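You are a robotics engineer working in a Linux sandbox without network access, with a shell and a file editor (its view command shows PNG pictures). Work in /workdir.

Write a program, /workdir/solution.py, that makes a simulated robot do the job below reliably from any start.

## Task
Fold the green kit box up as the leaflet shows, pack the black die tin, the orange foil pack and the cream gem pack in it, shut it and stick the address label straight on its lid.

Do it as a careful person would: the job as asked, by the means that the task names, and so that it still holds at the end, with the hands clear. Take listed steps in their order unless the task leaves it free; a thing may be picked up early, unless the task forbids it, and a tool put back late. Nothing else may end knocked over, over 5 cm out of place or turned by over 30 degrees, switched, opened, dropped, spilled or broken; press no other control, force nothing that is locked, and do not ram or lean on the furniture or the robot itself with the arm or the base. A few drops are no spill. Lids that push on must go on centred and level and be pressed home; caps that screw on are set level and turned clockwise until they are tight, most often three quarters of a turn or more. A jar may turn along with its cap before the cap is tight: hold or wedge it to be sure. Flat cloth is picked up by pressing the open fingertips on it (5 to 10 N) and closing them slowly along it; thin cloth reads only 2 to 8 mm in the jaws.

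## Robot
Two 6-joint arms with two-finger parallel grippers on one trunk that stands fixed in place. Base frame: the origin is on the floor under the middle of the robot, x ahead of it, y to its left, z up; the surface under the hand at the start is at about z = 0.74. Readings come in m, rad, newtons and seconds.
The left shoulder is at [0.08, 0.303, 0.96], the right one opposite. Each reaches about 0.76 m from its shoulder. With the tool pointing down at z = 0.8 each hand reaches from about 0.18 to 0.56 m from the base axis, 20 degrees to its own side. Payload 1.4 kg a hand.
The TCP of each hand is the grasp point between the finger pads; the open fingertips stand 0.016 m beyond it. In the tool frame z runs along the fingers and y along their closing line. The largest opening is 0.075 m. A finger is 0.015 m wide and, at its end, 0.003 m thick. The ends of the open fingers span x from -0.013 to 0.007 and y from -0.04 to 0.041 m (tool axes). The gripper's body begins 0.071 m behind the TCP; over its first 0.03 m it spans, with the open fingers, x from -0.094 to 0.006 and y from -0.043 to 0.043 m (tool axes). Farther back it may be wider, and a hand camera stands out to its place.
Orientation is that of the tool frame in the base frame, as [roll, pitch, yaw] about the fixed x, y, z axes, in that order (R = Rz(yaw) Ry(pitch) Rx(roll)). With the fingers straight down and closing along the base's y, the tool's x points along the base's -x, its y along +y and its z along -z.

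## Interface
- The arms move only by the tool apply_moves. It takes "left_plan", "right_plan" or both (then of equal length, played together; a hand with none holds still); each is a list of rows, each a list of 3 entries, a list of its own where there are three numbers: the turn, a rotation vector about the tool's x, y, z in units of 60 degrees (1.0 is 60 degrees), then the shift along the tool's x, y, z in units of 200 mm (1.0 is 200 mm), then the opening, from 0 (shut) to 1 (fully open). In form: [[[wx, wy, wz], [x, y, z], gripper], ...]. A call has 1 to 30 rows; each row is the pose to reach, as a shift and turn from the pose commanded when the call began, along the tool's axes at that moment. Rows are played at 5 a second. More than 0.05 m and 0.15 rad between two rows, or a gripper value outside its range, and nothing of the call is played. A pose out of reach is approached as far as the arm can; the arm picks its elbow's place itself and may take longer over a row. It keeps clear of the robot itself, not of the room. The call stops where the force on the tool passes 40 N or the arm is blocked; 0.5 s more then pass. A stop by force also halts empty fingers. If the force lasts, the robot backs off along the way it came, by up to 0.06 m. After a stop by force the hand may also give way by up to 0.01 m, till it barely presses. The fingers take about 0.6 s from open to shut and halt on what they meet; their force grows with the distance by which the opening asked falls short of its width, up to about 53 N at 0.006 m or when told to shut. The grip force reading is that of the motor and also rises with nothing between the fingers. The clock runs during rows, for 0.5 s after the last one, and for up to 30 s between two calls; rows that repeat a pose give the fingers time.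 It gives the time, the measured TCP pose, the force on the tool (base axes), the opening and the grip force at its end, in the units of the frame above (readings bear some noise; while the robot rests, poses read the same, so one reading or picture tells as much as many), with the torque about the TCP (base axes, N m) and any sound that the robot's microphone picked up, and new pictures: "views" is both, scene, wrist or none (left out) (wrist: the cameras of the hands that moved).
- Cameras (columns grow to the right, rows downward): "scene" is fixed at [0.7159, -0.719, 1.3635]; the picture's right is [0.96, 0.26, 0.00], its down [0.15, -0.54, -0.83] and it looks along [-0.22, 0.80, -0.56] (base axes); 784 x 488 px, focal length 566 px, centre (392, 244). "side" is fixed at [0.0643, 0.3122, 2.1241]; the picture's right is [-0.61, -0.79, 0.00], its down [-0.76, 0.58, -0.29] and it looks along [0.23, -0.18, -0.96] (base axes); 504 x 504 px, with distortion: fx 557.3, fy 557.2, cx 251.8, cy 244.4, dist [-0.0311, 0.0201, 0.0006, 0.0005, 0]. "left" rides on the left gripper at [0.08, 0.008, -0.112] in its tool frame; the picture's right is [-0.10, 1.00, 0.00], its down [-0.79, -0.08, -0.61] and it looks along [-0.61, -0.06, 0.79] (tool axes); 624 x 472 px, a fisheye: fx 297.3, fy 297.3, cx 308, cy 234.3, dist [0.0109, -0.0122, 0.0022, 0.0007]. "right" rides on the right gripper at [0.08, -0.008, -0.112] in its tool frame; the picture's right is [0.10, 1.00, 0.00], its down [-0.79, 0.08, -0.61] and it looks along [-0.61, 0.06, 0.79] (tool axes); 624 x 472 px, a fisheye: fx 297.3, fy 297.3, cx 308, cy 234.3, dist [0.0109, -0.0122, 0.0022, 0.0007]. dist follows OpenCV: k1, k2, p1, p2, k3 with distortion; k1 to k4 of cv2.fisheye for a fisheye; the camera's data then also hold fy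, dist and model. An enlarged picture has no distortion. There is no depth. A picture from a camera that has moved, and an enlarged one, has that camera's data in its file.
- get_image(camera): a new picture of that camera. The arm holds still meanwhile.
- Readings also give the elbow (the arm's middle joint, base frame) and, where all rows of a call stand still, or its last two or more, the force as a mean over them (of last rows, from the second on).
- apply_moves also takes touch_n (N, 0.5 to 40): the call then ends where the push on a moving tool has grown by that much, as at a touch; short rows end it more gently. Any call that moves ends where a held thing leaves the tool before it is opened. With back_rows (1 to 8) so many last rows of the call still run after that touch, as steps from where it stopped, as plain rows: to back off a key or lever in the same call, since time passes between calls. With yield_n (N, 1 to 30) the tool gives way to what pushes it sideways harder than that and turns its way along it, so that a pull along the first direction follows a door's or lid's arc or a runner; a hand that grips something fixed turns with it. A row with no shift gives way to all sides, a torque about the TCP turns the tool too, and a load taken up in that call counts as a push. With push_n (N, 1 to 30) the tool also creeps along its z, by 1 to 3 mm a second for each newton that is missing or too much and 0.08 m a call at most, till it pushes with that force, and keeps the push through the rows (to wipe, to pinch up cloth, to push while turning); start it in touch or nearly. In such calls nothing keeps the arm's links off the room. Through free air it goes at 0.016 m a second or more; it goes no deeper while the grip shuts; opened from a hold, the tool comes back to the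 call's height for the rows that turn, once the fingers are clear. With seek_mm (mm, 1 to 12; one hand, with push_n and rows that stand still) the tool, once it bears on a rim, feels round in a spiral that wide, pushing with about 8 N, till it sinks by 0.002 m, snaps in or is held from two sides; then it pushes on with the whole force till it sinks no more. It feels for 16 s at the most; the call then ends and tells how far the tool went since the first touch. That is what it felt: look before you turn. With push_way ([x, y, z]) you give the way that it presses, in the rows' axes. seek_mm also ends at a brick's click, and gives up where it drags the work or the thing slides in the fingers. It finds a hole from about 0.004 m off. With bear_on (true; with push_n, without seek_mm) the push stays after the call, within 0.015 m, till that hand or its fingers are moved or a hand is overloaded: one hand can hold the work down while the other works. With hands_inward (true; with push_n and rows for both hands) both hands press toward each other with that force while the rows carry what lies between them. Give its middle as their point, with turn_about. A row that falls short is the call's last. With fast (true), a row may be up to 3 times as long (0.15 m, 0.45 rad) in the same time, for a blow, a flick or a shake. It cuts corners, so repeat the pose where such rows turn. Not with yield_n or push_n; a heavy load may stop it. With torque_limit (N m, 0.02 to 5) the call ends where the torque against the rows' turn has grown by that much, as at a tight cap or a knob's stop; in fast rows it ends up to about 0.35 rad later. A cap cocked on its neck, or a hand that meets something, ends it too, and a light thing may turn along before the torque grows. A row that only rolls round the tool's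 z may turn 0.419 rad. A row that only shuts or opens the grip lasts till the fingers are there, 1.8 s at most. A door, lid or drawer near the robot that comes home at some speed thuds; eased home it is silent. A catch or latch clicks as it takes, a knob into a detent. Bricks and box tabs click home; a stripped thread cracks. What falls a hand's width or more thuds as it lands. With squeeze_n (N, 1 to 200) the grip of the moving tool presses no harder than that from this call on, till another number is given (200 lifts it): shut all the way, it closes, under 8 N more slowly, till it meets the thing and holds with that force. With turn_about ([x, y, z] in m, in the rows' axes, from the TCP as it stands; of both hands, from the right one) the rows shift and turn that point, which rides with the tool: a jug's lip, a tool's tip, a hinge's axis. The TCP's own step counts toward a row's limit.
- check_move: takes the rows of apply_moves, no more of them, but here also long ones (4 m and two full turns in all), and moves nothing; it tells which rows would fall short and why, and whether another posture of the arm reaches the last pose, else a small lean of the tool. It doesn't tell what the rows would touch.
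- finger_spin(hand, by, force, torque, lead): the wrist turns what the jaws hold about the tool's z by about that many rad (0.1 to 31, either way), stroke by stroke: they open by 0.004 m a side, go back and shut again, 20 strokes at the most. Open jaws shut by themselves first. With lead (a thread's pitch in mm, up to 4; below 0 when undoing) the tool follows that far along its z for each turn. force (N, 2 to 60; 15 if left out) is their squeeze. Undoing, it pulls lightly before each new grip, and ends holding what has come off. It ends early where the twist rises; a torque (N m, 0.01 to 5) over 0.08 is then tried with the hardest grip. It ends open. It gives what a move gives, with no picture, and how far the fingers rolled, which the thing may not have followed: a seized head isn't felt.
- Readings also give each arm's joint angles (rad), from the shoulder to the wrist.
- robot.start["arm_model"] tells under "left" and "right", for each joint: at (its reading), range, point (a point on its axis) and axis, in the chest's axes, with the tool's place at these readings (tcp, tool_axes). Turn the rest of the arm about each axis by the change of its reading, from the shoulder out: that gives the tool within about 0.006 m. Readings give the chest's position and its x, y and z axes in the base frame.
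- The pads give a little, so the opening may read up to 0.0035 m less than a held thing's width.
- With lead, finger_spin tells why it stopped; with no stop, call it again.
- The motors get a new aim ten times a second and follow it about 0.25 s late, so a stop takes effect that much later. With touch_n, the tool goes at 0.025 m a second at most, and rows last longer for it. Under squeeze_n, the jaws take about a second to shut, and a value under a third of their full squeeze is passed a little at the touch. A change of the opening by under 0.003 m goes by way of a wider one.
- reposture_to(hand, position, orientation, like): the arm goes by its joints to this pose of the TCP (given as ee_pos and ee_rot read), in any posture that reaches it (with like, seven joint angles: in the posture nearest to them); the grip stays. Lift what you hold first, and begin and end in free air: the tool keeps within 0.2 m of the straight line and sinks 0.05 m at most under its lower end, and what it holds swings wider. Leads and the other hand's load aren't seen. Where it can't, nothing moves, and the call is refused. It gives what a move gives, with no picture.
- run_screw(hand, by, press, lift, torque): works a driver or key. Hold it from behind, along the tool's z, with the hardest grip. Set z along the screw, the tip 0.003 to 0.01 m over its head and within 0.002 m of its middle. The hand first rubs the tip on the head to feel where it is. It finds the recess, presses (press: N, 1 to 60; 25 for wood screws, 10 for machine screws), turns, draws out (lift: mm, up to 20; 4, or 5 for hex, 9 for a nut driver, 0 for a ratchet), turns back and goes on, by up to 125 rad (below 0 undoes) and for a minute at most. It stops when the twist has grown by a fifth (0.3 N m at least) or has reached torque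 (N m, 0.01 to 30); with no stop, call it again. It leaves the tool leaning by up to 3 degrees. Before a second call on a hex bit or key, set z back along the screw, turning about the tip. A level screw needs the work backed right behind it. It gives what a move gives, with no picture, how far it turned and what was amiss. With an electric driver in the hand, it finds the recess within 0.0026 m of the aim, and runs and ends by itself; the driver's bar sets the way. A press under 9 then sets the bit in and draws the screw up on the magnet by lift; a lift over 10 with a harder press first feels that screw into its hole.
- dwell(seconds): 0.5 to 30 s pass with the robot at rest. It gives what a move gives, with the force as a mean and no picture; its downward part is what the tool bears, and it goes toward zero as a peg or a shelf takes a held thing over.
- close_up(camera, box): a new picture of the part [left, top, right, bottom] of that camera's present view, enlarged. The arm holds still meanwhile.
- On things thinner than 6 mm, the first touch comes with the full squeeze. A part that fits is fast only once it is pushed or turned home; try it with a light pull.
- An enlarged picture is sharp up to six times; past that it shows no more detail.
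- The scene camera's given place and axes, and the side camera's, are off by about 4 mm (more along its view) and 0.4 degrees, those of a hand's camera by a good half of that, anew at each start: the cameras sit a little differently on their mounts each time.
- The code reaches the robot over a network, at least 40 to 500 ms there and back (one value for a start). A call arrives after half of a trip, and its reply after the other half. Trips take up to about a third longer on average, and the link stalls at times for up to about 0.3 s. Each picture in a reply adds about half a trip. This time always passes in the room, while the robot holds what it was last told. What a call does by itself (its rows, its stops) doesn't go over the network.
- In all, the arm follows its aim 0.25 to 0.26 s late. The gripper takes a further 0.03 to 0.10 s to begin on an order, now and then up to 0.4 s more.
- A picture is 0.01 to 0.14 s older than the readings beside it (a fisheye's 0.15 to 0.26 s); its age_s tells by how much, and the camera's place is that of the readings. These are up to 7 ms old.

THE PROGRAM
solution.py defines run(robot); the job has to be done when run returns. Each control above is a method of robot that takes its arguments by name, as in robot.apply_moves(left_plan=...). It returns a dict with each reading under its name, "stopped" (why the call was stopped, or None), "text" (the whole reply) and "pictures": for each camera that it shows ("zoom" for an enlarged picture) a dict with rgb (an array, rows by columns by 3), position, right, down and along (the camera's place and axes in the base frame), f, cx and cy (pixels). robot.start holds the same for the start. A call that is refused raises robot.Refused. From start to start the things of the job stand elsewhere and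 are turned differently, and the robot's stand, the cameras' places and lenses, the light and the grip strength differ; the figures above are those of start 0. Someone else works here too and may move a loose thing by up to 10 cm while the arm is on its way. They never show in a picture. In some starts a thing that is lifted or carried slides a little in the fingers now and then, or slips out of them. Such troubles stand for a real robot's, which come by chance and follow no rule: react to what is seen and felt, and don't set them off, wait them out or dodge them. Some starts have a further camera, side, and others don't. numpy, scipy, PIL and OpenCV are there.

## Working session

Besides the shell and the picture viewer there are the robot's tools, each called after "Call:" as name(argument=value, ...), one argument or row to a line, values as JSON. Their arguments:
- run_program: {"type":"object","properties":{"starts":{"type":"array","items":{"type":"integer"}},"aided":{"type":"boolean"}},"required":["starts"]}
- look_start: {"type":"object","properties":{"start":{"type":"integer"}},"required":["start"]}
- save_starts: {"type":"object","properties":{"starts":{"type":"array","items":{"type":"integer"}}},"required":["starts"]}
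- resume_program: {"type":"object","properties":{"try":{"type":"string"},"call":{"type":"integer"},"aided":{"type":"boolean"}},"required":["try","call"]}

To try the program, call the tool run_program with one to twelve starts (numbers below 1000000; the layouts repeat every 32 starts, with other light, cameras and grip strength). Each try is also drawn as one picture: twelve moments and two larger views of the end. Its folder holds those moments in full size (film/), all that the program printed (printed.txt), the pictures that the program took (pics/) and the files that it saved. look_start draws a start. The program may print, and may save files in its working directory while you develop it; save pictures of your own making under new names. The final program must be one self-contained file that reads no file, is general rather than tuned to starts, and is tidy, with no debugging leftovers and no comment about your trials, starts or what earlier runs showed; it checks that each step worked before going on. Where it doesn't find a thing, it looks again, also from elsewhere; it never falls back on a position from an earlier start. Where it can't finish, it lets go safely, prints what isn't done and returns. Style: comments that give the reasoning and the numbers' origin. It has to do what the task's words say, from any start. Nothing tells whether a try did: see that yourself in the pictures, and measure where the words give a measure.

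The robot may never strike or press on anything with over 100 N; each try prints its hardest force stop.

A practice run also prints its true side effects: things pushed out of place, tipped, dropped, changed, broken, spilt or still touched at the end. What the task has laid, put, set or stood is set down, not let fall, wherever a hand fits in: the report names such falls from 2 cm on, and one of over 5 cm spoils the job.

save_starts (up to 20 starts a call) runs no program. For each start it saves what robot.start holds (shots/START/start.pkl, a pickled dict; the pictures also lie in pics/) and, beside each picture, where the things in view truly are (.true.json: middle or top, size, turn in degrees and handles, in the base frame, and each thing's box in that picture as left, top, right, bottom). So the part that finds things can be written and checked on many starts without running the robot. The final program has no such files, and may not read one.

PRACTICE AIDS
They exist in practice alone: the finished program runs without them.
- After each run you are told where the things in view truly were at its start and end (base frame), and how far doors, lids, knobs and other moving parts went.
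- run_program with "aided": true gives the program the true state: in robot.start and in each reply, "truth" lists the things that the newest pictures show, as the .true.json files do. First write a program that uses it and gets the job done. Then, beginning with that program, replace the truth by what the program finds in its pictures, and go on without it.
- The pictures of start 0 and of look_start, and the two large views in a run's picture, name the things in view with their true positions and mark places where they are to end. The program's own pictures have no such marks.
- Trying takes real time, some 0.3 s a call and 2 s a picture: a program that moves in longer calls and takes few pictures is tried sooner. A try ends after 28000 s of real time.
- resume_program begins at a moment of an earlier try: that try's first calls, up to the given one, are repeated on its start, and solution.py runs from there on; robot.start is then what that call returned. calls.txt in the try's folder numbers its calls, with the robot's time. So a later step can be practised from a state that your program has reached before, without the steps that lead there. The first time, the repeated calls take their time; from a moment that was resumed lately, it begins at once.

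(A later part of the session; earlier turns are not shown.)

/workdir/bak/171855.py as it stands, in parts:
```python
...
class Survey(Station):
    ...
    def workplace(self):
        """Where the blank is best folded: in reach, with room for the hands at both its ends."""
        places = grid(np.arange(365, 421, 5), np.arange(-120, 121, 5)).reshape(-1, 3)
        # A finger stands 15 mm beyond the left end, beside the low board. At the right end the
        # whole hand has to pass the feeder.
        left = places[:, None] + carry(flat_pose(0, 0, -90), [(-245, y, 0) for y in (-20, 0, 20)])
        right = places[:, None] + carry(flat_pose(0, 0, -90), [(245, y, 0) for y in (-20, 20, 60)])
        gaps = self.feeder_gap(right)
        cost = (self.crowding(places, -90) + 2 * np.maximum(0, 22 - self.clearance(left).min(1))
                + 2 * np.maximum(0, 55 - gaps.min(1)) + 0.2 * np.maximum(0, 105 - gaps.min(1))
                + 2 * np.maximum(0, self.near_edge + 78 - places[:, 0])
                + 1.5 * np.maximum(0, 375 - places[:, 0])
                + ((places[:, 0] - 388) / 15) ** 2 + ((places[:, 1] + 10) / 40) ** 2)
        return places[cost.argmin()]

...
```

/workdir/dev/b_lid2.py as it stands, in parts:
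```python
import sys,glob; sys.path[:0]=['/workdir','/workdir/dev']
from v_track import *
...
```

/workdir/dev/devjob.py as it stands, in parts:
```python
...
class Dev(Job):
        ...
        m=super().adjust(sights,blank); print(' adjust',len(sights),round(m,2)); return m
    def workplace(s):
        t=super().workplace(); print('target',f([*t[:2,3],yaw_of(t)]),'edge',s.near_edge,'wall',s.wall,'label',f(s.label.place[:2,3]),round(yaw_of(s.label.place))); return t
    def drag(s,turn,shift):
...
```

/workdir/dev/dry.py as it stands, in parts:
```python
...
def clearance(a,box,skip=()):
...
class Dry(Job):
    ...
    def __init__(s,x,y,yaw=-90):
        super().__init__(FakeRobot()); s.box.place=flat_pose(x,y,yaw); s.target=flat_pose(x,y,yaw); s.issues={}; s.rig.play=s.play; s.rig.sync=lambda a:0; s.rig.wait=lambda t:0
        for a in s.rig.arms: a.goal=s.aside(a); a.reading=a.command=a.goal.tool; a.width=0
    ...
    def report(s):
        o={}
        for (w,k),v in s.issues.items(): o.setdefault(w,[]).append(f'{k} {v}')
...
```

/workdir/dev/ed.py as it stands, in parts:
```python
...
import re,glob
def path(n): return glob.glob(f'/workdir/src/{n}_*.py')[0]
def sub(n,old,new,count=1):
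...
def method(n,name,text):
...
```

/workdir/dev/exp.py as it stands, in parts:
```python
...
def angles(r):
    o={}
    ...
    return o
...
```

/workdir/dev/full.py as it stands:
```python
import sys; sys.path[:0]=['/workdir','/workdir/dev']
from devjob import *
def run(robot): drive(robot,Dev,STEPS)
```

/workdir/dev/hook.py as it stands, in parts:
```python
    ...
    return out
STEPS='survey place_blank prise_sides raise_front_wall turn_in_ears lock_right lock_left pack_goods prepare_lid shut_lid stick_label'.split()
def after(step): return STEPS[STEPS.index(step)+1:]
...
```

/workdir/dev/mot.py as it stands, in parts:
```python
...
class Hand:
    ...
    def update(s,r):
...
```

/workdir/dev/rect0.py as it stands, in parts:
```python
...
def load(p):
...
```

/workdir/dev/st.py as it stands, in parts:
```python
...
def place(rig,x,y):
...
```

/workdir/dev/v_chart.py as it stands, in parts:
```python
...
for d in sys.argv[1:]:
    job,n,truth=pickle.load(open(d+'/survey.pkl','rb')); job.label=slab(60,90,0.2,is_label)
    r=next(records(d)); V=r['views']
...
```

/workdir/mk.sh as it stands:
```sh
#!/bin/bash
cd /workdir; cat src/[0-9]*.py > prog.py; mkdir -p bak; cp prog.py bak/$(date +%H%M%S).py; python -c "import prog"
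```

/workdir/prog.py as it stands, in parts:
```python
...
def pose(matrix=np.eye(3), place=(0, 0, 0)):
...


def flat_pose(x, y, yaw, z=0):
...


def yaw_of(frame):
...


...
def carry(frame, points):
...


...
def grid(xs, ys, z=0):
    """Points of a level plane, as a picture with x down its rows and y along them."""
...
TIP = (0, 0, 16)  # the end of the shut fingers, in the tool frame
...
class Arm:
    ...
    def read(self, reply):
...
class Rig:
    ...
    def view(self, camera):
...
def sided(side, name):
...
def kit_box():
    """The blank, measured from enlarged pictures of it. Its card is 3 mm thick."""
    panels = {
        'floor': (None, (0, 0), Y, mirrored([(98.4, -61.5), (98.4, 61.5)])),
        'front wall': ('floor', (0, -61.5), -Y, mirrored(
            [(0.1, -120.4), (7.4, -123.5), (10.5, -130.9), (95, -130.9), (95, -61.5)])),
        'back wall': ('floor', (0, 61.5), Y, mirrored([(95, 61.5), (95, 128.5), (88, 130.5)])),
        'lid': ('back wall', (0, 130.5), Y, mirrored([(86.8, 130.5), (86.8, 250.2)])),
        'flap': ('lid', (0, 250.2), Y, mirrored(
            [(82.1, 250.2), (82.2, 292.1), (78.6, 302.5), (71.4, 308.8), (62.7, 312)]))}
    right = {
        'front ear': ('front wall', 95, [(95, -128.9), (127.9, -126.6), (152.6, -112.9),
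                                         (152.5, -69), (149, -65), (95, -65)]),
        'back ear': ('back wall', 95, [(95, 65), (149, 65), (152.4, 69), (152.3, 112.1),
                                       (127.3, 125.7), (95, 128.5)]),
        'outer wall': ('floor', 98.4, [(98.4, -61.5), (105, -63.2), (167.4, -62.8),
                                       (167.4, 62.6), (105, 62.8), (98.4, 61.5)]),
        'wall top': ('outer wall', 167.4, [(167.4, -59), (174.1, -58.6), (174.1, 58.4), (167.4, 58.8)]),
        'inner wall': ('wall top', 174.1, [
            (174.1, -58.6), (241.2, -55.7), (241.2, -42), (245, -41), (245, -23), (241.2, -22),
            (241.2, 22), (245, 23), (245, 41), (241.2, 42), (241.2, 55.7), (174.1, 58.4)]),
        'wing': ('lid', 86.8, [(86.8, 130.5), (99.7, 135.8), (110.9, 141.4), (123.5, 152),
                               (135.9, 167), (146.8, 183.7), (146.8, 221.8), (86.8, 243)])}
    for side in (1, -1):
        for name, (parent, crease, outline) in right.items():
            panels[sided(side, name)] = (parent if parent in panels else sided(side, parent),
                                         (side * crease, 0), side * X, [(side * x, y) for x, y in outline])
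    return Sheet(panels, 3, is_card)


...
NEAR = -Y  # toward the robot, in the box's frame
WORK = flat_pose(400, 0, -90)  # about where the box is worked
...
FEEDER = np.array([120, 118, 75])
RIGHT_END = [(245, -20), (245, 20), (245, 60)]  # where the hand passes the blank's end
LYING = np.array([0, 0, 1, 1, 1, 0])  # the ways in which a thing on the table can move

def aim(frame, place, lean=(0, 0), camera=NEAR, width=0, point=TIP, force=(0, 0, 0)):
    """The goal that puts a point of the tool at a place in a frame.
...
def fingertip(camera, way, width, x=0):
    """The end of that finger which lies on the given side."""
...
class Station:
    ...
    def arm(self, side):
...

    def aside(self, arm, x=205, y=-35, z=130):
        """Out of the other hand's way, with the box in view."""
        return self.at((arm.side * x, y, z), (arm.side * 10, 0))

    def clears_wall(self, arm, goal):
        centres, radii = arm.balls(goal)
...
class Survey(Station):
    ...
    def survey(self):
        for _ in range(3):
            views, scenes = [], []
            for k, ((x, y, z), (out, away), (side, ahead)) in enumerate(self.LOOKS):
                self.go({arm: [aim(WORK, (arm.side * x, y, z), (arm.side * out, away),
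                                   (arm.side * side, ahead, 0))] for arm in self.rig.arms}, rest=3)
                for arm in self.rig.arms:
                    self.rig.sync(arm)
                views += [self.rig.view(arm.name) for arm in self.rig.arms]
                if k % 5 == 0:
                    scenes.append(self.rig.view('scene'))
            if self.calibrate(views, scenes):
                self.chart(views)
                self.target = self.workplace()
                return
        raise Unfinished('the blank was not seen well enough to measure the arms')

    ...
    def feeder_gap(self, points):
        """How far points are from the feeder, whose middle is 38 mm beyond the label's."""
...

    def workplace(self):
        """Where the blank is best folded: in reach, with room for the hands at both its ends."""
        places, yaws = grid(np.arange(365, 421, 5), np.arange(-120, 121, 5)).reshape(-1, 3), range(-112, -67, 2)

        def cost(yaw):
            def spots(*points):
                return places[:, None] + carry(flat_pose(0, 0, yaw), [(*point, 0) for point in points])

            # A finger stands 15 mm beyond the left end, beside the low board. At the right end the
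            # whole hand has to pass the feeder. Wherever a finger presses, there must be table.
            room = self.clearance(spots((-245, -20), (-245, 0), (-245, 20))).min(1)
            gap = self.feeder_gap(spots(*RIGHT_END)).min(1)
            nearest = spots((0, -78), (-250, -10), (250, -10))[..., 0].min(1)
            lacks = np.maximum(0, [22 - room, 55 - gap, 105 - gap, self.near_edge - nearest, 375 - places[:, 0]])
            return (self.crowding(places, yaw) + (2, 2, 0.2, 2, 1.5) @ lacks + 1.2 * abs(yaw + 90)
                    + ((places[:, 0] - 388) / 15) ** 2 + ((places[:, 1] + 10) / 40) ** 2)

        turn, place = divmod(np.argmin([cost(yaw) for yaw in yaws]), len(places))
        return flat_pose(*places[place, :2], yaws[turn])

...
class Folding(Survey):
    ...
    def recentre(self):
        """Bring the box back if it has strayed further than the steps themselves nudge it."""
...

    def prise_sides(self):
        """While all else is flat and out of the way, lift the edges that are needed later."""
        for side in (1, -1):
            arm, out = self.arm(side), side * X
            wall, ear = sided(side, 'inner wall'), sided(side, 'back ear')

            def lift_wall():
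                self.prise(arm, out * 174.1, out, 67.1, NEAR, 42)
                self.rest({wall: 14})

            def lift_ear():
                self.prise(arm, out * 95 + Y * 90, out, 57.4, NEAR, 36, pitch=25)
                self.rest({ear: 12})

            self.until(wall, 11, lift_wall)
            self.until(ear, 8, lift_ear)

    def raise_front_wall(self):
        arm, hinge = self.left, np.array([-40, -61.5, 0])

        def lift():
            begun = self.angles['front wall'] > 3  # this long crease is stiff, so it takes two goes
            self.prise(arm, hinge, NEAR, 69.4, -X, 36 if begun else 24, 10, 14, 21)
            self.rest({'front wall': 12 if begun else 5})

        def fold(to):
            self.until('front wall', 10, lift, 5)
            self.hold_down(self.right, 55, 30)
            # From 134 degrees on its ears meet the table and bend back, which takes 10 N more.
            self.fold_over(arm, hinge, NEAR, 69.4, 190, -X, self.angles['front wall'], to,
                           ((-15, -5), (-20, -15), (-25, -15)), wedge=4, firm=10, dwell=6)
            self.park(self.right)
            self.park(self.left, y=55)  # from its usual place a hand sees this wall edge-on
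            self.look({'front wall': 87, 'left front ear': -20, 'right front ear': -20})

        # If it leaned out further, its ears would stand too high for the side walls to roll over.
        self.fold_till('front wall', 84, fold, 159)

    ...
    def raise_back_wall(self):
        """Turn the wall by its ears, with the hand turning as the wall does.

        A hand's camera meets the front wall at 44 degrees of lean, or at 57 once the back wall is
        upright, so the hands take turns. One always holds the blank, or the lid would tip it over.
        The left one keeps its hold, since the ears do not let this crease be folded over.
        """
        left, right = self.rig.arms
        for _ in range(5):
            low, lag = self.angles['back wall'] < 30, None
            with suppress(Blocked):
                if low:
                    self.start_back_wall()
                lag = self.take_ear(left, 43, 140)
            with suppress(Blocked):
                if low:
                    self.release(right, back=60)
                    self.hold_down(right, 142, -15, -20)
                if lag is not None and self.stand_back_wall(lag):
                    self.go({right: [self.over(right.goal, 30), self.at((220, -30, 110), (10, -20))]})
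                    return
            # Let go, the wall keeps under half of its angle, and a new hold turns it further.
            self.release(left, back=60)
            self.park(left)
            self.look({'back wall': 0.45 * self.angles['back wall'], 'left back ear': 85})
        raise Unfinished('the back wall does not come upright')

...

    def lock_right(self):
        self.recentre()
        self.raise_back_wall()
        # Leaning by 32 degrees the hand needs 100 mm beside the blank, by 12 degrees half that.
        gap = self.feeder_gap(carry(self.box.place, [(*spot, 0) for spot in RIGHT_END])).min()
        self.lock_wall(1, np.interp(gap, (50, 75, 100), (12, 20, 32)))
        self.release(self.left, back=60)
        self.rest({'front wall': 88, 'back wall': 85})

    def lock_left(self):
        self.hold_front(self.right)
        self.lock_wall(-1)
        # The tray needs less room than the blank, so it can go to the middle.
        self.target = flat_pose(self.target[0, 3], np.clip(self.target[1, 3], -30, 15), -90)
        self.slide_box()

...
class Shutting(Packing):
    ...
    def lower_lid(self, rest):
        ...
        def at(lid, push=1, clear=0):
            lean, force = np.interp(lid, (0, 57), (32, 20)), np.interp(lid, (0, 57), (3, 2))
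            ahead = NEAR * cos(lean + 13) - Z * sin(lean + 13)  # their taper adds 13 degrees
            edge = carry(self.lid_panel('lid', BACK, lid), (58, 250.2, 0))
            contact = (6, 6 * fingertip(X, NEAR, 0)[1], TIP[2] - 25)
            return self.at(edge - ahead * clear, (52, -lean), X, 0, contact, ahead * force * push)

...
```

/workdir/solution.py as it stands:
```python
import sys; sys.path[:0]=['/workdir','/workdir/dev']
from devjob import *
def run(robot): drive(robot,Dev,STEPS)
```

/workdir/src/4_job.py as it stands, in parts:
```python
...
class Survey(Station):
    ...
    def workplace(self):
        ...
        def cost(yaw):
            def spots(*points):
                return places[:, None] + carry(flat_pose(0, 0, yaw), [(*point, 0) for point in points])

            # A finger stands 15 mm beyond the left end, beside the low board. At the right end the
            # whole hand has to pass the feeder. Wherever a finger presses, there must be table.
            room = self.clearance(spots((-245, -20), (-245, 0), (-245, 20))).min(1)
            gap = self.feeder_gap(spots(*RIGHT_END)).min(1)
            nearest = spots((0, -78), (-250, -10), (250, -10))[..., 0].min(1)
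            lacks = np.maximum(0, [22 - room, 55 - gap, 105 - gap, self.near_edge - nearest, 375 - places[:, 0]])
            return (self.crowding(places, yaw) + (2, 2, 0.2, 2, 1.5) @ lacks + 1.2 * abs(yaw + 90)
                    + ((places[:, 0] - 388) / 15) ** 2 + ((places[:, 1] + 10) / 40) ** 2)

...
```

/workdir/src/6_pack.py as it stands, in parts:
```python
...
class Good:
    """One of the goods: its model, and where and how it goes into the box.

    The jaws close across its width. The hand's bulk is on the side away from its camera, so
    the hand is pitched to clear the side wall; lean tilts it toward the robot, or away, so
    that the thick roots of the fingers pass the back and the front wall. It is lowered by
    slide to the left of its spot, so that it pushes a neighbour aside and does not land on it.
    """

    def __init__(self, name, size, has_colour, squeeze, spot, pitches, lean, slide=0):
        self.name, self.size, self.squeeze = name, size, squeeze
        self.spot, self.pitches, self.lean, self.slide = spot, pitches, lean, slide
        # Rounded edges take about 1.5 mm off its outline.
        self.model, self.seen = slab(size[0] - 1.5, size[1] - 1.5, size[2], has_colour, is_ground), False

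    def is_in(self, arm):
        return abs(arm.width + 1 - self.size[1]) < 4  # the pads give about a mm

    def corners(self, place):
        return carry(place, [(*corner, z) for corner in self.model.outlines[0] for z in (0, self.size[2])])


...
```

```bash
cd /workdir; cat > /tmp/e4.py <<'E'
import sys; sys.path[:0]=['/workdir/dev']
from ed import *
sub(7,"np.interp(lid, (0, 57), (32, 20))","np.interp(lid, (0, 57), (29, 20))")
sub(7,"(58, 250.2, 0))","(60, 250.2, 0))")
sub(7,"contact = (6, 6 * fingertip(X, NEAR, 0)[1], TIP[2] - 25)","contact = (6, 6.5 * fingertip(X, NEAR, 0)[1], TIP[2] - 29)")
method(4,'aside','''
    def aside(self, arm, x=205, y=-35, z=130):
        """Out of the other hand's way, with the box in view."""
        return aim(pose(WORK[:3, :3], self.box.place[:3, 3]), (arm.side * x, y, z), (arm.side * 10, 0))
''')
sub(4,"                self.target = self.workplace()\n","""                # Turned by over 10 degrees, the blank brings a hand's camera too near the trunk for
                # the front wall and the ears. So it is turned only for the steps that need room.
                self.square, self.roomy = self.workplace([-90]), self.workplace([-106, -102, -90, -78, -74])
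                self.target = self.roomy
""")
sub(4,"def workplace(self):","def workplace(self, yaws):")
sub(4,"places, yaws = grid(np.arange(365, 421, 5), np.arange(-120, 121, 5)).reshape(-1, 3), range(-112, -67, 2)","places = grid(np.arange(365, 421, 5), np.arange(-120, 121, 5)).reshape(-1, 3)")
sub(4,"self.clearance(spots((-245, -20), (-245, 0), (-245, 20))).min(1)","self.clearance(spots(*LEFT_END)).min(1)")
sub(4,"return places[:, None] + carry(flat_pose(0, 0, yaw), [(*point, 0) for point in points])","return places[:, None] + carry(flat_pose(0, 0, yaw), points)")
sub(4,"def spots(*points):","def spots(points):")
sub(4,"spots(*LEFT_END)","spots(LEFT_END)")
sub(4,"spots(*RIGHT_END)","spots(RIGHT_END)")
sub(4,"spots((0, -78), (-250, -10), (250, -10))","spots([(0, -78, 0), (-250, -10, 0), (250, -10, 0)])")
sub(4,"RIGHT_END = [(245, -20), (245, 20), (245, 60)]  # where the hand passes the blank's end\n","LEFT_END = [(-245, y, 0) for y in (-20, 0, 20)]  # where the hands pass the blank's ends\nRIGHT_END = [(245, y, 0) for y in (-20, 20, 60)]\n")
sub(5,"[(*spot, 0) for spot in RIGHT_END]","RIGHT_END")
sub(5,"        # If it leaned out further,","        self.target = self.square\n        # If it leaned out further,")
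sub(5,"    def lock_right(self):\n","    def lock_right(self):\n        self.target = self.roomy\n")
sub(5,"    def lock_left(self):\n","""    def lock_left(self):
        lack = max(0, 22 - self.clearance(carry(self.square, LEFT_END)).min())
        self.target = self.square @ pose(place=X * lack)
        self.recentre()
""")
E
python3 /tmp/e4.py; ./mk.sh
python3 - <<'E'
p='/workdir/dev/devjob.py'; s=open(p).read()
s=s.replace("def workplace(s):\n        t=super().workplace()","def workplace(s,yaws):\n        t=super().workplace(yaws)")
open(p,'w').write(s)
p='/workdir/dev/dry.py'; s=open(p).read()
s=s.replace("s.target=flat_pose(x,y,yaw);","s.target=s.square=s.roomy=flat_pose(x,y,yaw); s.room=np.full((300,400),99.);")
open(p,'w').write(s)
E
cat > /tmp/t.py <<'E'
import sys,glob; sys.path[:0]=['/workdir','/workdir/dev']
from dry import *
for d in sorted(glob.glob('runs/09[89]*')):
    job,n,truth=pickle.load(open(d+'/survey.pkl','rb')); t=job.workplace([-106,-102,-90,-78,-74]); q=job.workplace([-90])
    if abs(t-q).max()>0 or abs(q[:2,3]-job.target[:2]).max()>0: print(d[5:],job.target[:2],q[:2,3],t[:2,3],round(yaw_of(t)),job.feeder_gap(carry(t,RIGHT_END)).round(),job.clearance(carry(t,LEFT_END)).round(),job.clearance(carry(q,LEFT_END)).round())
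job,n,truth=pickle.load(open('runs/099_start18/survey.pkl','rb'))
Dry.feeder=job.feeder@pose(place=(0,38,0))
for st,xy in(('prise_sides',(375,60,-74)),('raise_front_wall turn_in_ears',(380,15,-90)),('lock_right',(375,60,-74)),('lock_left',(380,-5,-90))):
    j=Dry(*xy); j.angles.update({'left inner wall':14,'right inner wall':14,'left back ear':12,'right back ear':12} if 'prise' not in st else {})
    if 'lock' in st: j.angles.update({'front wall':88,**{sided(s,n):87 for s in(1,-1) for n in('front ear','back ear')}})
    j.feeder_gap=job.feeder_gap
    for s in st.split(): getattr(j,s)()
    print(st,j.report())
E
python3 /tmp/t.py; cat src/6_pack.py
```

```text
098_start41 [420.  55.] [420.  55.] [415.  90.] -102 [99. 90. 82.] [53. 68. 86.] [15. 30. 49.]
099_start18 [380.  15.] [380.  15.] [375.  60.] -74 [ 56.  78. 110.] [86. 66. 46.] [37. 22. 15.]
prise_sides 
raise_front_wall turn_in_ears turn_front_ear:15 shelf l 160,shelf r 160; turn_front_ear:17 feeder 0; turn_front_ear:19 feeder 0; fold_over:20 feeder 0; fold_over:21 feeder 0; fold_over:22 feeder 6
lock_right take_ear:7 lean l 3; lift_wall:13 feeder 0; lift_wall:14 feeder 0; lift_wall:15 feeder 0; lock_right:7 shelf l 156; lock_right:8 shelf l 153
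lock_left squeeze_wall:19 shelf l 158; lock_wall:15 shelf l 158; slide_box:9 feeder 0

BOARD = 9  # the height of the board that the goods lie on
HALF_TURN = flat_pose(0, 0, 180)


class Good:
    """One of the goods: its model, and where and how it goes into the box.

    The jaws close across its width. The hand's bulk is on the side away from its camera, so
    the hand is pitched to clear the side wall; lean tilts it toward the robot, or away, so
    that the thick roots of the fingers pass the back and the front wall. It is lowered by
    slide to the left of its spot, so that it pushes a neighbour aside and does not land on it.
    """

    def __init__(self, name, size, has_colour, squeeze, spot, pitches, lean, slide=0):
        self.name, self.size, self.squeeze = name, size, squeeze
        self.spot, self.pitches, self.lean, self.slide = spot, pitches, lean, slide
        # Rounded edges take about 1.5 mm off its outline.
        self.model, self.seen = slab(size[0] - 1.5, size[1] - 1.5, size[2], has_colour, is_ground), False

    def is_in(self, arm):
        return abs(arm.width + 1 - self.size[1]) < 4  # the pads give about a mm

    def corners(self, place):
        return carry(place, [(*corner, z) for corner in self.model.outlines[0] for z in (0, self.size[2])])


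def kit_goods():
    """Side by side they leave room for the fingers, and for the wings and the flap at the walls."""
    return [Good('die tin', (95, 52, 16), is_tin, 50, (25, -16), (16, 34), -6),
            Good('foil pack', (110, 34, 18), is_foil, 30, (18, 38), (16, 34), 17),
            Good('gem pack', (44, 60, 16), is_gem, 30, (-50, -12), (8, 20), -5, 11)]


class Packing(Folding):
    """Laying the goods on the box's floor, with the left hand."""

    def pack_goods(self):
        self.park(self.right, x=260)
        for good in kit_goods():
            self.pack(good)
        self.rest()

    def pack(self, good):
        for _ in range(6):
            try:
                self.find_good(good)
                corners = carry(inverse(self.box.place), good.corners(good.model.place))
                # The wings come down 84 mm from the middle, the flap 55 mm in front of it.
                if (abs(corners - (0, 3, 30)) < (82, 58, 38)).all():
                    return
                self.lay(good, self.pick(good))
            except (Blocked, Dropped):
                self.put_back(good)
        raise Unfinished(f'the {good.name} is not in the box')

    def put_back(self, good):
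        """After a mishap, open the jaws; if they still hold the good, first take it back."""
        arm = self.left
        if good.is_in(arm) and arm.goal.width == 0:
            grasp = good.grasp.but(width=0)
            self.go({arm: self.way_to(grasp.shifted(Z * 15))})
            self.go({arm: [grasp]}, step=5)
        wide = arm.goal.but(width=min(JAWS, arm.width + 8))
        self.go({arm: [wide, wide, self.over(wide)]}, squeeze_n=200)
        self.rig.sync(arm)

    def spot_good(self, good, view, near, radius):
        """Search round a spot; tells if the good's colour, size and edges are there."""
        model, before, fits = good.model, good.model.place, []
        for model.around in (is_lining, is_dull, is_ground):
            model.place = flat_pose(*near, 0, BOARD / 2)
            score, found = model.search([view], radius, range(0, 180, 6), 3), model.place
            for turn in (0, 90) if score > 0.45 else ():  # with its sides the gem pack looks square
                model.place = found @ flat_pose(0, 0, turn)
                share, count, _ = model.fit([view], np.array([1, 1, 8, 8, 8, 5]),
                                            reaches=(16, 12, 8, 5, 3, 2), cover=self.box)
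                # A like-coloured part of another good comes to a sum of 1.2 at most.
                if share + score > 1.23 and count > 16 and -8 < model.place[2, 3] < 26:
                    fits.append((share + score, model.place, model.around))
        if not fits:
            model.place = before
            return False
        _, place, model.around = max(fits, key=lambda fit: fit[0])
        # One picture tells the height to about 4 mm; what the good lies on tells it better.
        beside = view.colours(carry(place, good.corners(np.eye(4))[None, ::2] * 1.25))[0]
        height = (place[2, 3] if place[2, 3] > 16 else 0 if is_wood(beside).sum() > 2
                  else 3 if is_card(beside).sum() > 1 else BOARD)
        ray = place[:3, 3] - view.eye
        centre = view.eye + ray * (height - view.eye[2]) / ray[2]
        model.place = flat_pose(*centre[:2], yaw_of(place), height)
        model.fit([view], LYING * 3, reaches=(5, 3, 2), cover=self.box)
        good.seen = True
        return True

    def gate(self):
        """Left of the box, clear of its wing: the hand turns only outside of this pose."""
        return self.at((-240, -10, 110), (-16, 0), -X, None)

    def find_good(self, good):
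        """Look where the good was last, then over the left of the table and into the box."""
        arm, box = self.left, self.box.place[:2, 3]
        spots = [(400, 420), (260, 330), (260, 500), (500, 320), (460, 520), (370, 250), (560, 430), (340, 560), box]
        for x, y in [good.model.place[:2, 3]] + spots if good.seen else spots:
            # In the box glare and shade are strong, and change with the angle of view.
            in_box = y - box[1] < 200
            goals = ([self.at((good.spot[0] + along, -20, 125), (-12, -6), -X) for along in (0, 40, -40)]
                     if in_box else [self.overlook(arm, (x, y))])
            for goal in goals:
                self.go({arm: self.way_to(goal)}, rest=1)
                views = self.views() if in_box else [self.rig.view('left')]
                if in_box:
                    self.track(views, {})
                if self.spot_good(good, views[0], (x, y), 180):
                    return
        raise Unfinished(f'the {good.name} is nowhere to be seen')

    def way_to(self, goal):
        """The left hand's path to a goal, through the gate if just one end is over the box."""
        path = self.travel(self.left, goal)
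        inside = [carry(inverse(self.box.place), end.tool[:3, 3])[0] > -150 for end in path[:2]]
        return path[:1] + [self.gate()] * int(inside[0] != inside[1]) + path[1:]

    def plan_grasp(self, good):
        """The grasp in reach that is most like the hand's pose in the box."""
        least, most = good.pitches
        choices = []
        for place in (good.model.place, good.model.place @ HALF_TURN):
            for pitch in range(least - 8, most + 9, 4):
                for roll in range(-12, 13, 3):
                    grasp = aim(place, (-1, 0, 3 + abs(sin(roll)) * good.size[1] / 6), (-pitch, roll), -X,
                                min(JAWS, good.size[1] + 22), (6, 0, 16))
                    camera = carry(grasp.tool, (105, 0, -130))  # is to stay 80 mm from the trunk
                    cost = (abs(pitch - least) + 3 * abs(roll) + 3 * max(0, least - pitch, pitch - most)
                            + max(0, TRUNK + 80 - camera[0]))
                    choices.append((cost, grasp))
        for _, grasp in sorted(choices, key=lambda choice: choice[0]):
            bulk = (part[2 * len(FINGER_BALLS):] for part in self.left.balls(grasp))
            # The balls are about 15 mm larger than the parts that they cover.
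            if (self.left.reaches(grasp, grasp.shifted(Z * 50)) and self.box.overlap(*bulk) < 15
                    and self.clears_wall(self.left, grasp)):
                return grasp
        raise Unfinished(f'the {good.name} is out of reach')

    def pick(self, good):
        """Take the good up; gives its pose in the tool's frame."""
        arm = self.left
        for _ in range(4):  # it may be moved while the hand is on its way
            grasp, before = self.plan_grasp(good), good.model.place
            self.go({arm: self.way_to(grasp.shifted(Z * 50))}, rest=1)
            if not self.spot_good(good, self.rig.view('left'), before[:2, 3], 120):
                self.find_good(good)
            elif norm(good.model.place[:2, 3] - before[:2, 3]) < 15:
                break
        grasp = good.grasp = self.plan_grasp(good)
        self.go({arm: [grasp.shifted(Z * 25), grasp]}, step=12)
        self.go({arm: [grasp.but(width=0)]}, squeeze_n=good.squeeze)
        if not good.is_in(arm):
            raise Blocked(f'the jaws missed the {good.name}')
        # The pads square the good to themselves, and centre it between them.
        held = inverse(arm.tool) @ good.model.place
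        held = held @ HALF_TURN if held[0, 0] > 0 else held
        pitch = atan(held[2, 0], -held[0, 0])
        return pose(rotation(Y * (180 + pitch)), held[:3, 3] * (1, 0, 1))

    def lay(self, good, held):
        arm, (x, y), wide = self.left, good.spot, good.size[1] + 5

        def there(z, part=1, along=x - good.slide):
            # Where the hand cannot be pitched as it needs, the good comes down on one end first.
            pitch = atan(held[2, 0], -held[0, 0])
            tilt = rotation(X * good.lean * part) @ rotation(Y * (pitch - np.clip(pitch, *good.pitches)))
            spot = pose(tilt, (along, y * part - 10 * (1 - part), 0))
            spot[2, 3] = 3 + z - good.corners(spot)[:, 2].min()
            return Goal(self.box.place @ spot @ inverse(held), 0)

        self.go({arm: [self.over(arm.goal, 40)]}, rest=1, carrying=True)
        held = self.in_hand(good, held)
        self.go({arm: [self.over(arm.goal, 100), there(95, 0, -240), there(90, 0, x)]}, rest=1, carrying=True)
        held = self.in_hand(good, held)
        self.go({arm: [there(55, 0.5), there(20)]}, carrying=True)
        self.go({arm: [there(5), there(4, along=x), there(1, along=x)]}, step=5)
        if self.miss(arm)[2] > 7:
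            raise Blocked(f'the {good.name} does not come down on the floor')
        good.model.place = self.box.place @ flat_pose(x, y, 0, 3)
        self.go({arm: [arm.goal.but(width=wide)]}, squeeze_n=200)
        self.go({arm: [there(z, part, x).but(width=wide) for z, part in ((25, 1), (60, 0.5), (100, 0))]})

    def in_hand(self, good, held):
        """See whether the good has slid or swung between the pads, which is all that it can do."""
        arm, view = self.left, self.rig.view('left')
        if not good.is_in(arm):
            raise Dropped(good.name)
        good.model.place = arm.tool @ held
        share, count, _ = good.model.fit([view], np.array([0.5, 5, 0.5, 12, 0.5, 2]), reaches=(24, 12, 8, 5, 3, 2))
        return inverse(arm.tool) @ good.model.place if share > 0.65 and count > 12 else held
```

```bash
cd /workdir; sed -i 's/1.2 \* abs(yaw + 90)/3 * abs(yaw + 90)/' src/4_job.py; ./mk.sh; sed -i 's/Dry.feeder=job.feeder@pose(place=(0,38,0))/Dry.feeder=job.feeder@pose(place=(0,38,-75))/' /tmp/t.py; python3 /tmp/t.py
```

```text
099_start18 [380.  15.] [380.  15.] [375.  60.] -74 [ 56.  78. 110.] [86. 66. 46.] [37. 22. 15.]
prise_sides 
raise_front_wall turn_in_ears turn_front_ear:15 shelf l 160,shelf r 160
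lock_right take_ear:7 lean l 3; lift_wall:13 feeder 7; lift_wall:14 feeder 2; lock_right:7 shelf l 156; lock_right:8 shelf l 153
lock_left squeeze_wall:19 shelf l 158; lock_wall:15 shelf l 158
```

```bash
cd /workdir; ./mk.sh; cp dev/full.py solution.py; python3 -m pyflakes prog.py 2>/dev/null | head
```

```text
(no output)
```

Call:
run_program(
  starts=[18,8,32,5,33,16,44,67,68,45,66,73],
  aided=true,
)

```text
start 18: the program ran to its end; ended at 871 s after 559 calls; force stops 0; side effects: none; picture: runs/100_start18/film.png
truly, at the start (base frame, m): green kit box middle [0.41, 0.061, 0.741], turned -141.0 degrees; black die tin middle [0.44, 0.338, 0.757], turned -147.0 degrees; green kit box inside top [0.412, 0.058, 0.743], turned -141.0 degrees; orange foil pack middle [0.394, 0.421, 0.758], turned -151.0 degrees; cream gem pack middle [0.351, 0.5, 0.757], turned -155.0 degrees; address label middle [0.382, -0.333, 0.815], turned -58.0 degrees; label feeder middle [0.414, -0.313, 0.777], turned -58.0 degrees; kit goods board middle [0.394, 0.421, 0.744], turned -151.0 degrees; green kit box left front ear middle [0.447, 0.211, 0.741], turned to -0.0 degrees (shut 90.0, open 0.0); green kit box front wall middle [0.35, 0.136, 0.741], turned to 0.0 degrees (shut 90.0, open 0.0); green kit box right lid wing middle [0.441, -0.159, 0.741], turned to 0.0 degrees (shut 90.0, open 0.0); green kit box left outer wall middle [0.514, 0.144, 0.741], turned to 0.0 degrees (shut 90.0, open 0.0); green kit box right front ear middle [0.255, 0.059, 0.741], turned to -0.0 degrees (shut 90.0, open 0.0); green kit box left wall top middle [0.544, 0.167, 0.741], turned to 0.0 degrees (shut 90.0, open 0.0); green kit box left inner wall middle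 [0.573, 0.191, 0.741], turned to 0.0 degrees (shut 90.0, open 0.0); green kit box right back ear middle [0.373, -0.089, 0.741], turned to 0.0 degrees (shut 90.0, open 0.0)
truly, at the end (base frame, m): green kit box middle [0.403, 0.006, 0.741], turned -88.0 degrees; green kit box inside top [0.407, 0.006, 0.743], turned -88.0 degrees; orange foil pack middle [0.442, -0.01, 0.752], turned 92.0 degrees; cream gem pack middle [0.389, 0.058, 0.751], turned 4.0 degrees; address label middle [0.412, 0.007, 0.81], turned 2.0 degrees; green kit box left wall top middle [0.4, 0.101, 0.811], turned to 90.0 degrees (shut 90.0, open 0.0); green kit box right wall top middle [0.406, -0.09, 0.811], turned to 90.0 degrees (shut 90.0, open 0.0); green kit box left outer wall middle [0.4, 0.104, 0.776], turned to 89.6 degrees (shut 90.0, open 0.0); green kit box left front ear middle [0.366, 0.1, 0.775], turned to 89.5 degrees (shut 90.0, open 0.0); green kit box right front ear middle [0.372, -0.091, 0.775], turned to 89.5 degrees (shut 90.0, open 0.0); green kit box right outer wall middle [0.406, -0.093, 0.776], turned to 89.6 degrees (shut 90.0, open 0.0); label feeder middle [0.414, -0.313, 0.777], turned -58.0 degrees; green kit box left inner wall middle [0.4, 0.097, 0.777], turned to 89.4 degrees (shut 90.0, open 0.0); green kit box left lid wing middle [0.409, 0.093, 0.782], turned to 90.3 degrees (shut 90.0, open 0.0); green kit box right inner wall middle [0.406, -0.086, 0.777], turned to 89.4 degrees (shut 90.0, open 0.0); green kit box right lid wing middle [0.415, -0.081, 0.782], turned to 89.2 degrees (shut 90.0, open 0.0)
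truly, parts that move: green kit box left front ear turns from 90 (shut) to 0 (open) degrees: -0 at the start, -54.5 to 168.4 on the way, 89.5 at the end; green kit box front wall turns from 90 (shut) to 0 (open) degrees: 0 at the start, 0 to 153.9 on the way, 89.3 at the end; green kit box right lid wing turns from 90 (shut) to 0 (open) degrees: 0 at the start, 0 to 155.9 on the way, 89.2 at the end; green kit box left outer wall turns from 90 (shut) to 0 (open) degrees: 0 at the start, -0.1 to 90.4 on the way, 89.6 at the end; green kit box right front ear turns from 90 (shut) to 0 (open) degrees: -0 at the start, -54.5 to 163 on the way, 89.5 at the end; green kit box left wall top turns from 90 (shut) to 0 (open) degrees: 0 at the start, -1 to 91.1 on the way, 90 at the end; green kit box left inner wall turns from 90 (shut) to 0 (open) degrees: 0 at the start, -0.1 to 137.3 on the way, 89.4 at the end; green kit box right back ear turns from 90 (shut) to 0 (open) degrees: 0 at the start, 0 to 152.6 on the way, 89.5 at the end

start 8: the program ran to its end; ended at 897 s after 486 calls; force stops 0; side effects: none; picture: runs/100_start8/film.png
truly, at the start (base frame, m): green kit box middle [0.382, -0.088, 0.741], turned -123.0 degrees; black die tin middle [0.44, 0.419, 0.757], turned 1.0 degrees; green kit box inside top [0.385, -0.091, 0.743], turned -123.0 degrees; orange foil pack middle [0.435, 0.324, 0.758], turned -3.0 degrees; cream gem pack middle [0.43, 0.234, 0.757], turned -7.0 degrees; address label middle [0.437, -0.481, 0.815], turned -91.0 degrees; green kit box front wall middle [0.302, -0.036, 0.741], turned to 0.0 degrees (shut 90.0, open 0.0); green kit box right front ear middle [0.236, -0.139, 0.741], turned to -0.0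 degrees (shut 90.0, open 0.0); green kit box right outer wall middle [0.309, -0.2, 0.741], turned to 0.0 degrees (shut 90.0, open 0.0); green kit box right wall top middle [0.289, -0.232, 0.741], turned to 0.0 degrees (shut 90.0, open 0.0); kit goods board middle [0.435, 0.324, 0.744], turned -3.0 degrees; green kit box left front ear middle [0.37, 0.066, 0.741], turned to -0.0 degrees (shut 90.0, open 0.0); green kit box back wall middle [0.463, -0.141, 0.741], turned to -0.0 degrees (shut 90.0, open 0.0); green kit box right back ear middle [0.394, -0.243, 0.741], turned to 0.0 degrees (shut 90.0, open 0.0); green kit box right inner wall middle [0.268, -0.263, 0.741], turned to 0.0 degrees (shut 90.0, open 0.0); green kit box left outer wall middle [0.455, 0.023, 0.741], turned to 0.0 degrees (shut 90.0, open 0.0)
truly, at the end (base frame, m): green kit box middle [0.385, -0.039, 0.741], turned -95.0 degrees; black die tin middle [0.361, -0.061, 0.751], turned -95.0 degrees; green kit box inside top [0.389, -0.039, 0.743], turned -95.0 degrees; orange foil pack middle [0.424, -0.062, 0.752], turned -97.0 degrees; cream gem pack middle [0.373, 0.013, 0.751], turned 178.0 degrees; address label middle [0.393, -0.037, 0.81], turned -6.0 degrees; green kit box right wall top middle [0.376, -0.134, 0.811], turned to 86.7 degrees (shut 90.0, open 0.0); green kit box left wall top middle [0.394, 0.056, 0.811], turned to 87.1 degrees (shut 90.0, open 0.0); green kit box right outer wall middle [0.376, -0.137, 0.776], turned to 89.6 degrees (shut 90.0, open 0.0); green kit box left front ear middle [0.36, 0.059, 0.774], turned to 89.6 degrees (shut 90.0, open 0.0); green kit box left outer wall middle [0.394, 0.059, 0.776], turned to 89.6 degrees (shut 90.0, open 0.0); green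 kit box right inner wall middle [0.377, -0.13, 0.777], turned to 92.7 degrees (shut 90.0, open 0.0); green kit box right lid wing middle [0.386, -0.126, 0.782], turned to 90.7 degrees (shut 90.0, open 0.0); green kit box left inner wall middle [0.393, 0.052, 0.777], turned to 92.3 degrees (shut 90.0, open 0.0); green kit box right back ear middle [0.413, -0.137, 0.777], turned to 89.5 degrees (shut 90.0, open 0.0); green kit box left lid wing middle [0.402, 0.047, 0.782], turned to 89.2 degrees (shut 90.0, open 0.0)
truly, parts that move: green kit box front wall turns from 90 (shut) to 0 (open) degrees: 0 at the start, 0 to 156.2 on the way, 90.7 at the end; green kit box right front ear turns from 90 (shut) to 0 (open) degrees: -0 at the start, -62.2 to 164.6 on the way, 89.5 at the end; green kit box right outer wall turns from 90 (shut) to 0 (open) degrees: 0 at the start, -0.1 to 90.4 on the way, 89.6 at the end; green kit box right wall top turns from 90 (shut) to 0 (open) degrees: 0 at the start, -1 to 87.8 on the way, 86.7 at the end; green kit box left front ear turns from 90 (shut) to 0 (open) degrees: -0 at the start, -62.2 to 167.7 on the way, 89.6 at the end; green kit box back wall turns from 90 (shut) to 0 (open) degrees: -0 at the start, -0.1 to 88.3 on the way, 84.2 at the end; green kit box right back ear turns from 90 (shut) to 0 (open) degrees: 0 at the start, 0 to 149.6 on the way, 89.5 at the end; green kit box right inner wall turns from 90 (shut) to 0 (open) degrees: 0 at the start, 0 to 139.6 on the way, 92.7 at the end

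start 32: the program ran to its end; ended at 896 s after 521 calls; force stops 0; side effects: none; picture: runs/100_start32/film.png
truly, at the start (base frame, m): green kit box middle [0.503, 0.025, 0.741], turned 60.0 degrees; black die tin middle [0.539, 0.431, 0.757], turned -96.0 degrees; green kit box inside top [0.5, 0.027, 0.743], turned 60.0 degrees; orange foil pack middle [0.446, 0.447, 0.758], turned -100.0 degrees; cream gem pack middle [0.357, 0.462, 0.757], turned -103.0 degrees; address label middle [0.499, -0.299, 0.815], turned -83.0 degrees; label feeder middle [0.537, -0.294, 0.777], turned -83.0 degrees; green kit box left inner wall middle [0.4, -0.156, 0.741], turned to 0.0 degrees (shut 90.0, open 0.0); kit goods board middle [0.446, 0.447, 0.744], turned -100.0 degrees; green kit box left wall top middle [0.418, -0.124, 0.741], turned to 0.0 degrees (shut 90.0, open 0.0); green kit box left outer wall middle [0.437, -0.091, 0.741], turned to 0.0 degrees (shut 90.0, open 0.0); green kit box left front ear middle [0.524, -0.129, 0.741], turned to -0.0 degrees (shut 90.0, open 0.0); green kit box left back ear middle [0.36, -0.035, 0.741], turned to 0.0 degrees (shut 90.0, open 0.0)
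truly, at the end (base frame, m): green kit box middle [0.397, 0.023, 0.741], turned -89.0 degrees; black die tin middle [0.374, 0.0, 0.751], turned 91.0 degrees; green kit box inside top [0.401, 0.023, 0.743], turned -89.0 degrees; orange foil pack middle [0.437, 0.005, 0.752], turned 89.0 degrees; cream gem pack middle [0.378, 0.071, 0.751], turned -177.0 degrees; address label middle [0.404, 0.026, 0.81], turned 1.0 degrees; green kit box right wall top middle [0.398, -0.072, 0.811], turned to 88.7 degrees (shut 90.0, open 0.0); green kit box left wall top middle [0.395, 0.118, 0.811], turned to 89.0 degrees (shut 90.0, open 0.0); green kit box right outer wall middle [0.398, -0.075, 0.776], turned to 89.6 degrees (shut 90.0, open 0.0); green kit box left front ear middle [0.361, 0.118, 0.774], turned to 89.6 degrees (shut 90.0, open 0.0); green kit box right front ear middle [0.365, -0.073, 0.774], turned to 89.6 degrees (shut 90.0, open 0.0); green kit box left outer wall middle [0.395, 0.122, 0.776], turned to 89.6 degrees (shut 90.0, open 0.0); green kit box right inner wall middle [0.398, -0.068, 0.777], turned to 90.7 degrees (shut 90.0, open 0.0); green kit box right lid wing middle [0.407, -0.064, 0.782], turned to 90.1 degrees (shut 90.0, open 0.0); green kit box left inner wall middle [0.395, 0.115, 0.777], turned to 90.4 degrees (shut 90.0, open 0.0); green kit box left lid wing middle [0.403, 0.111, 0.782], turned to 89.2 degrees (shut 90.0, open 0.0)
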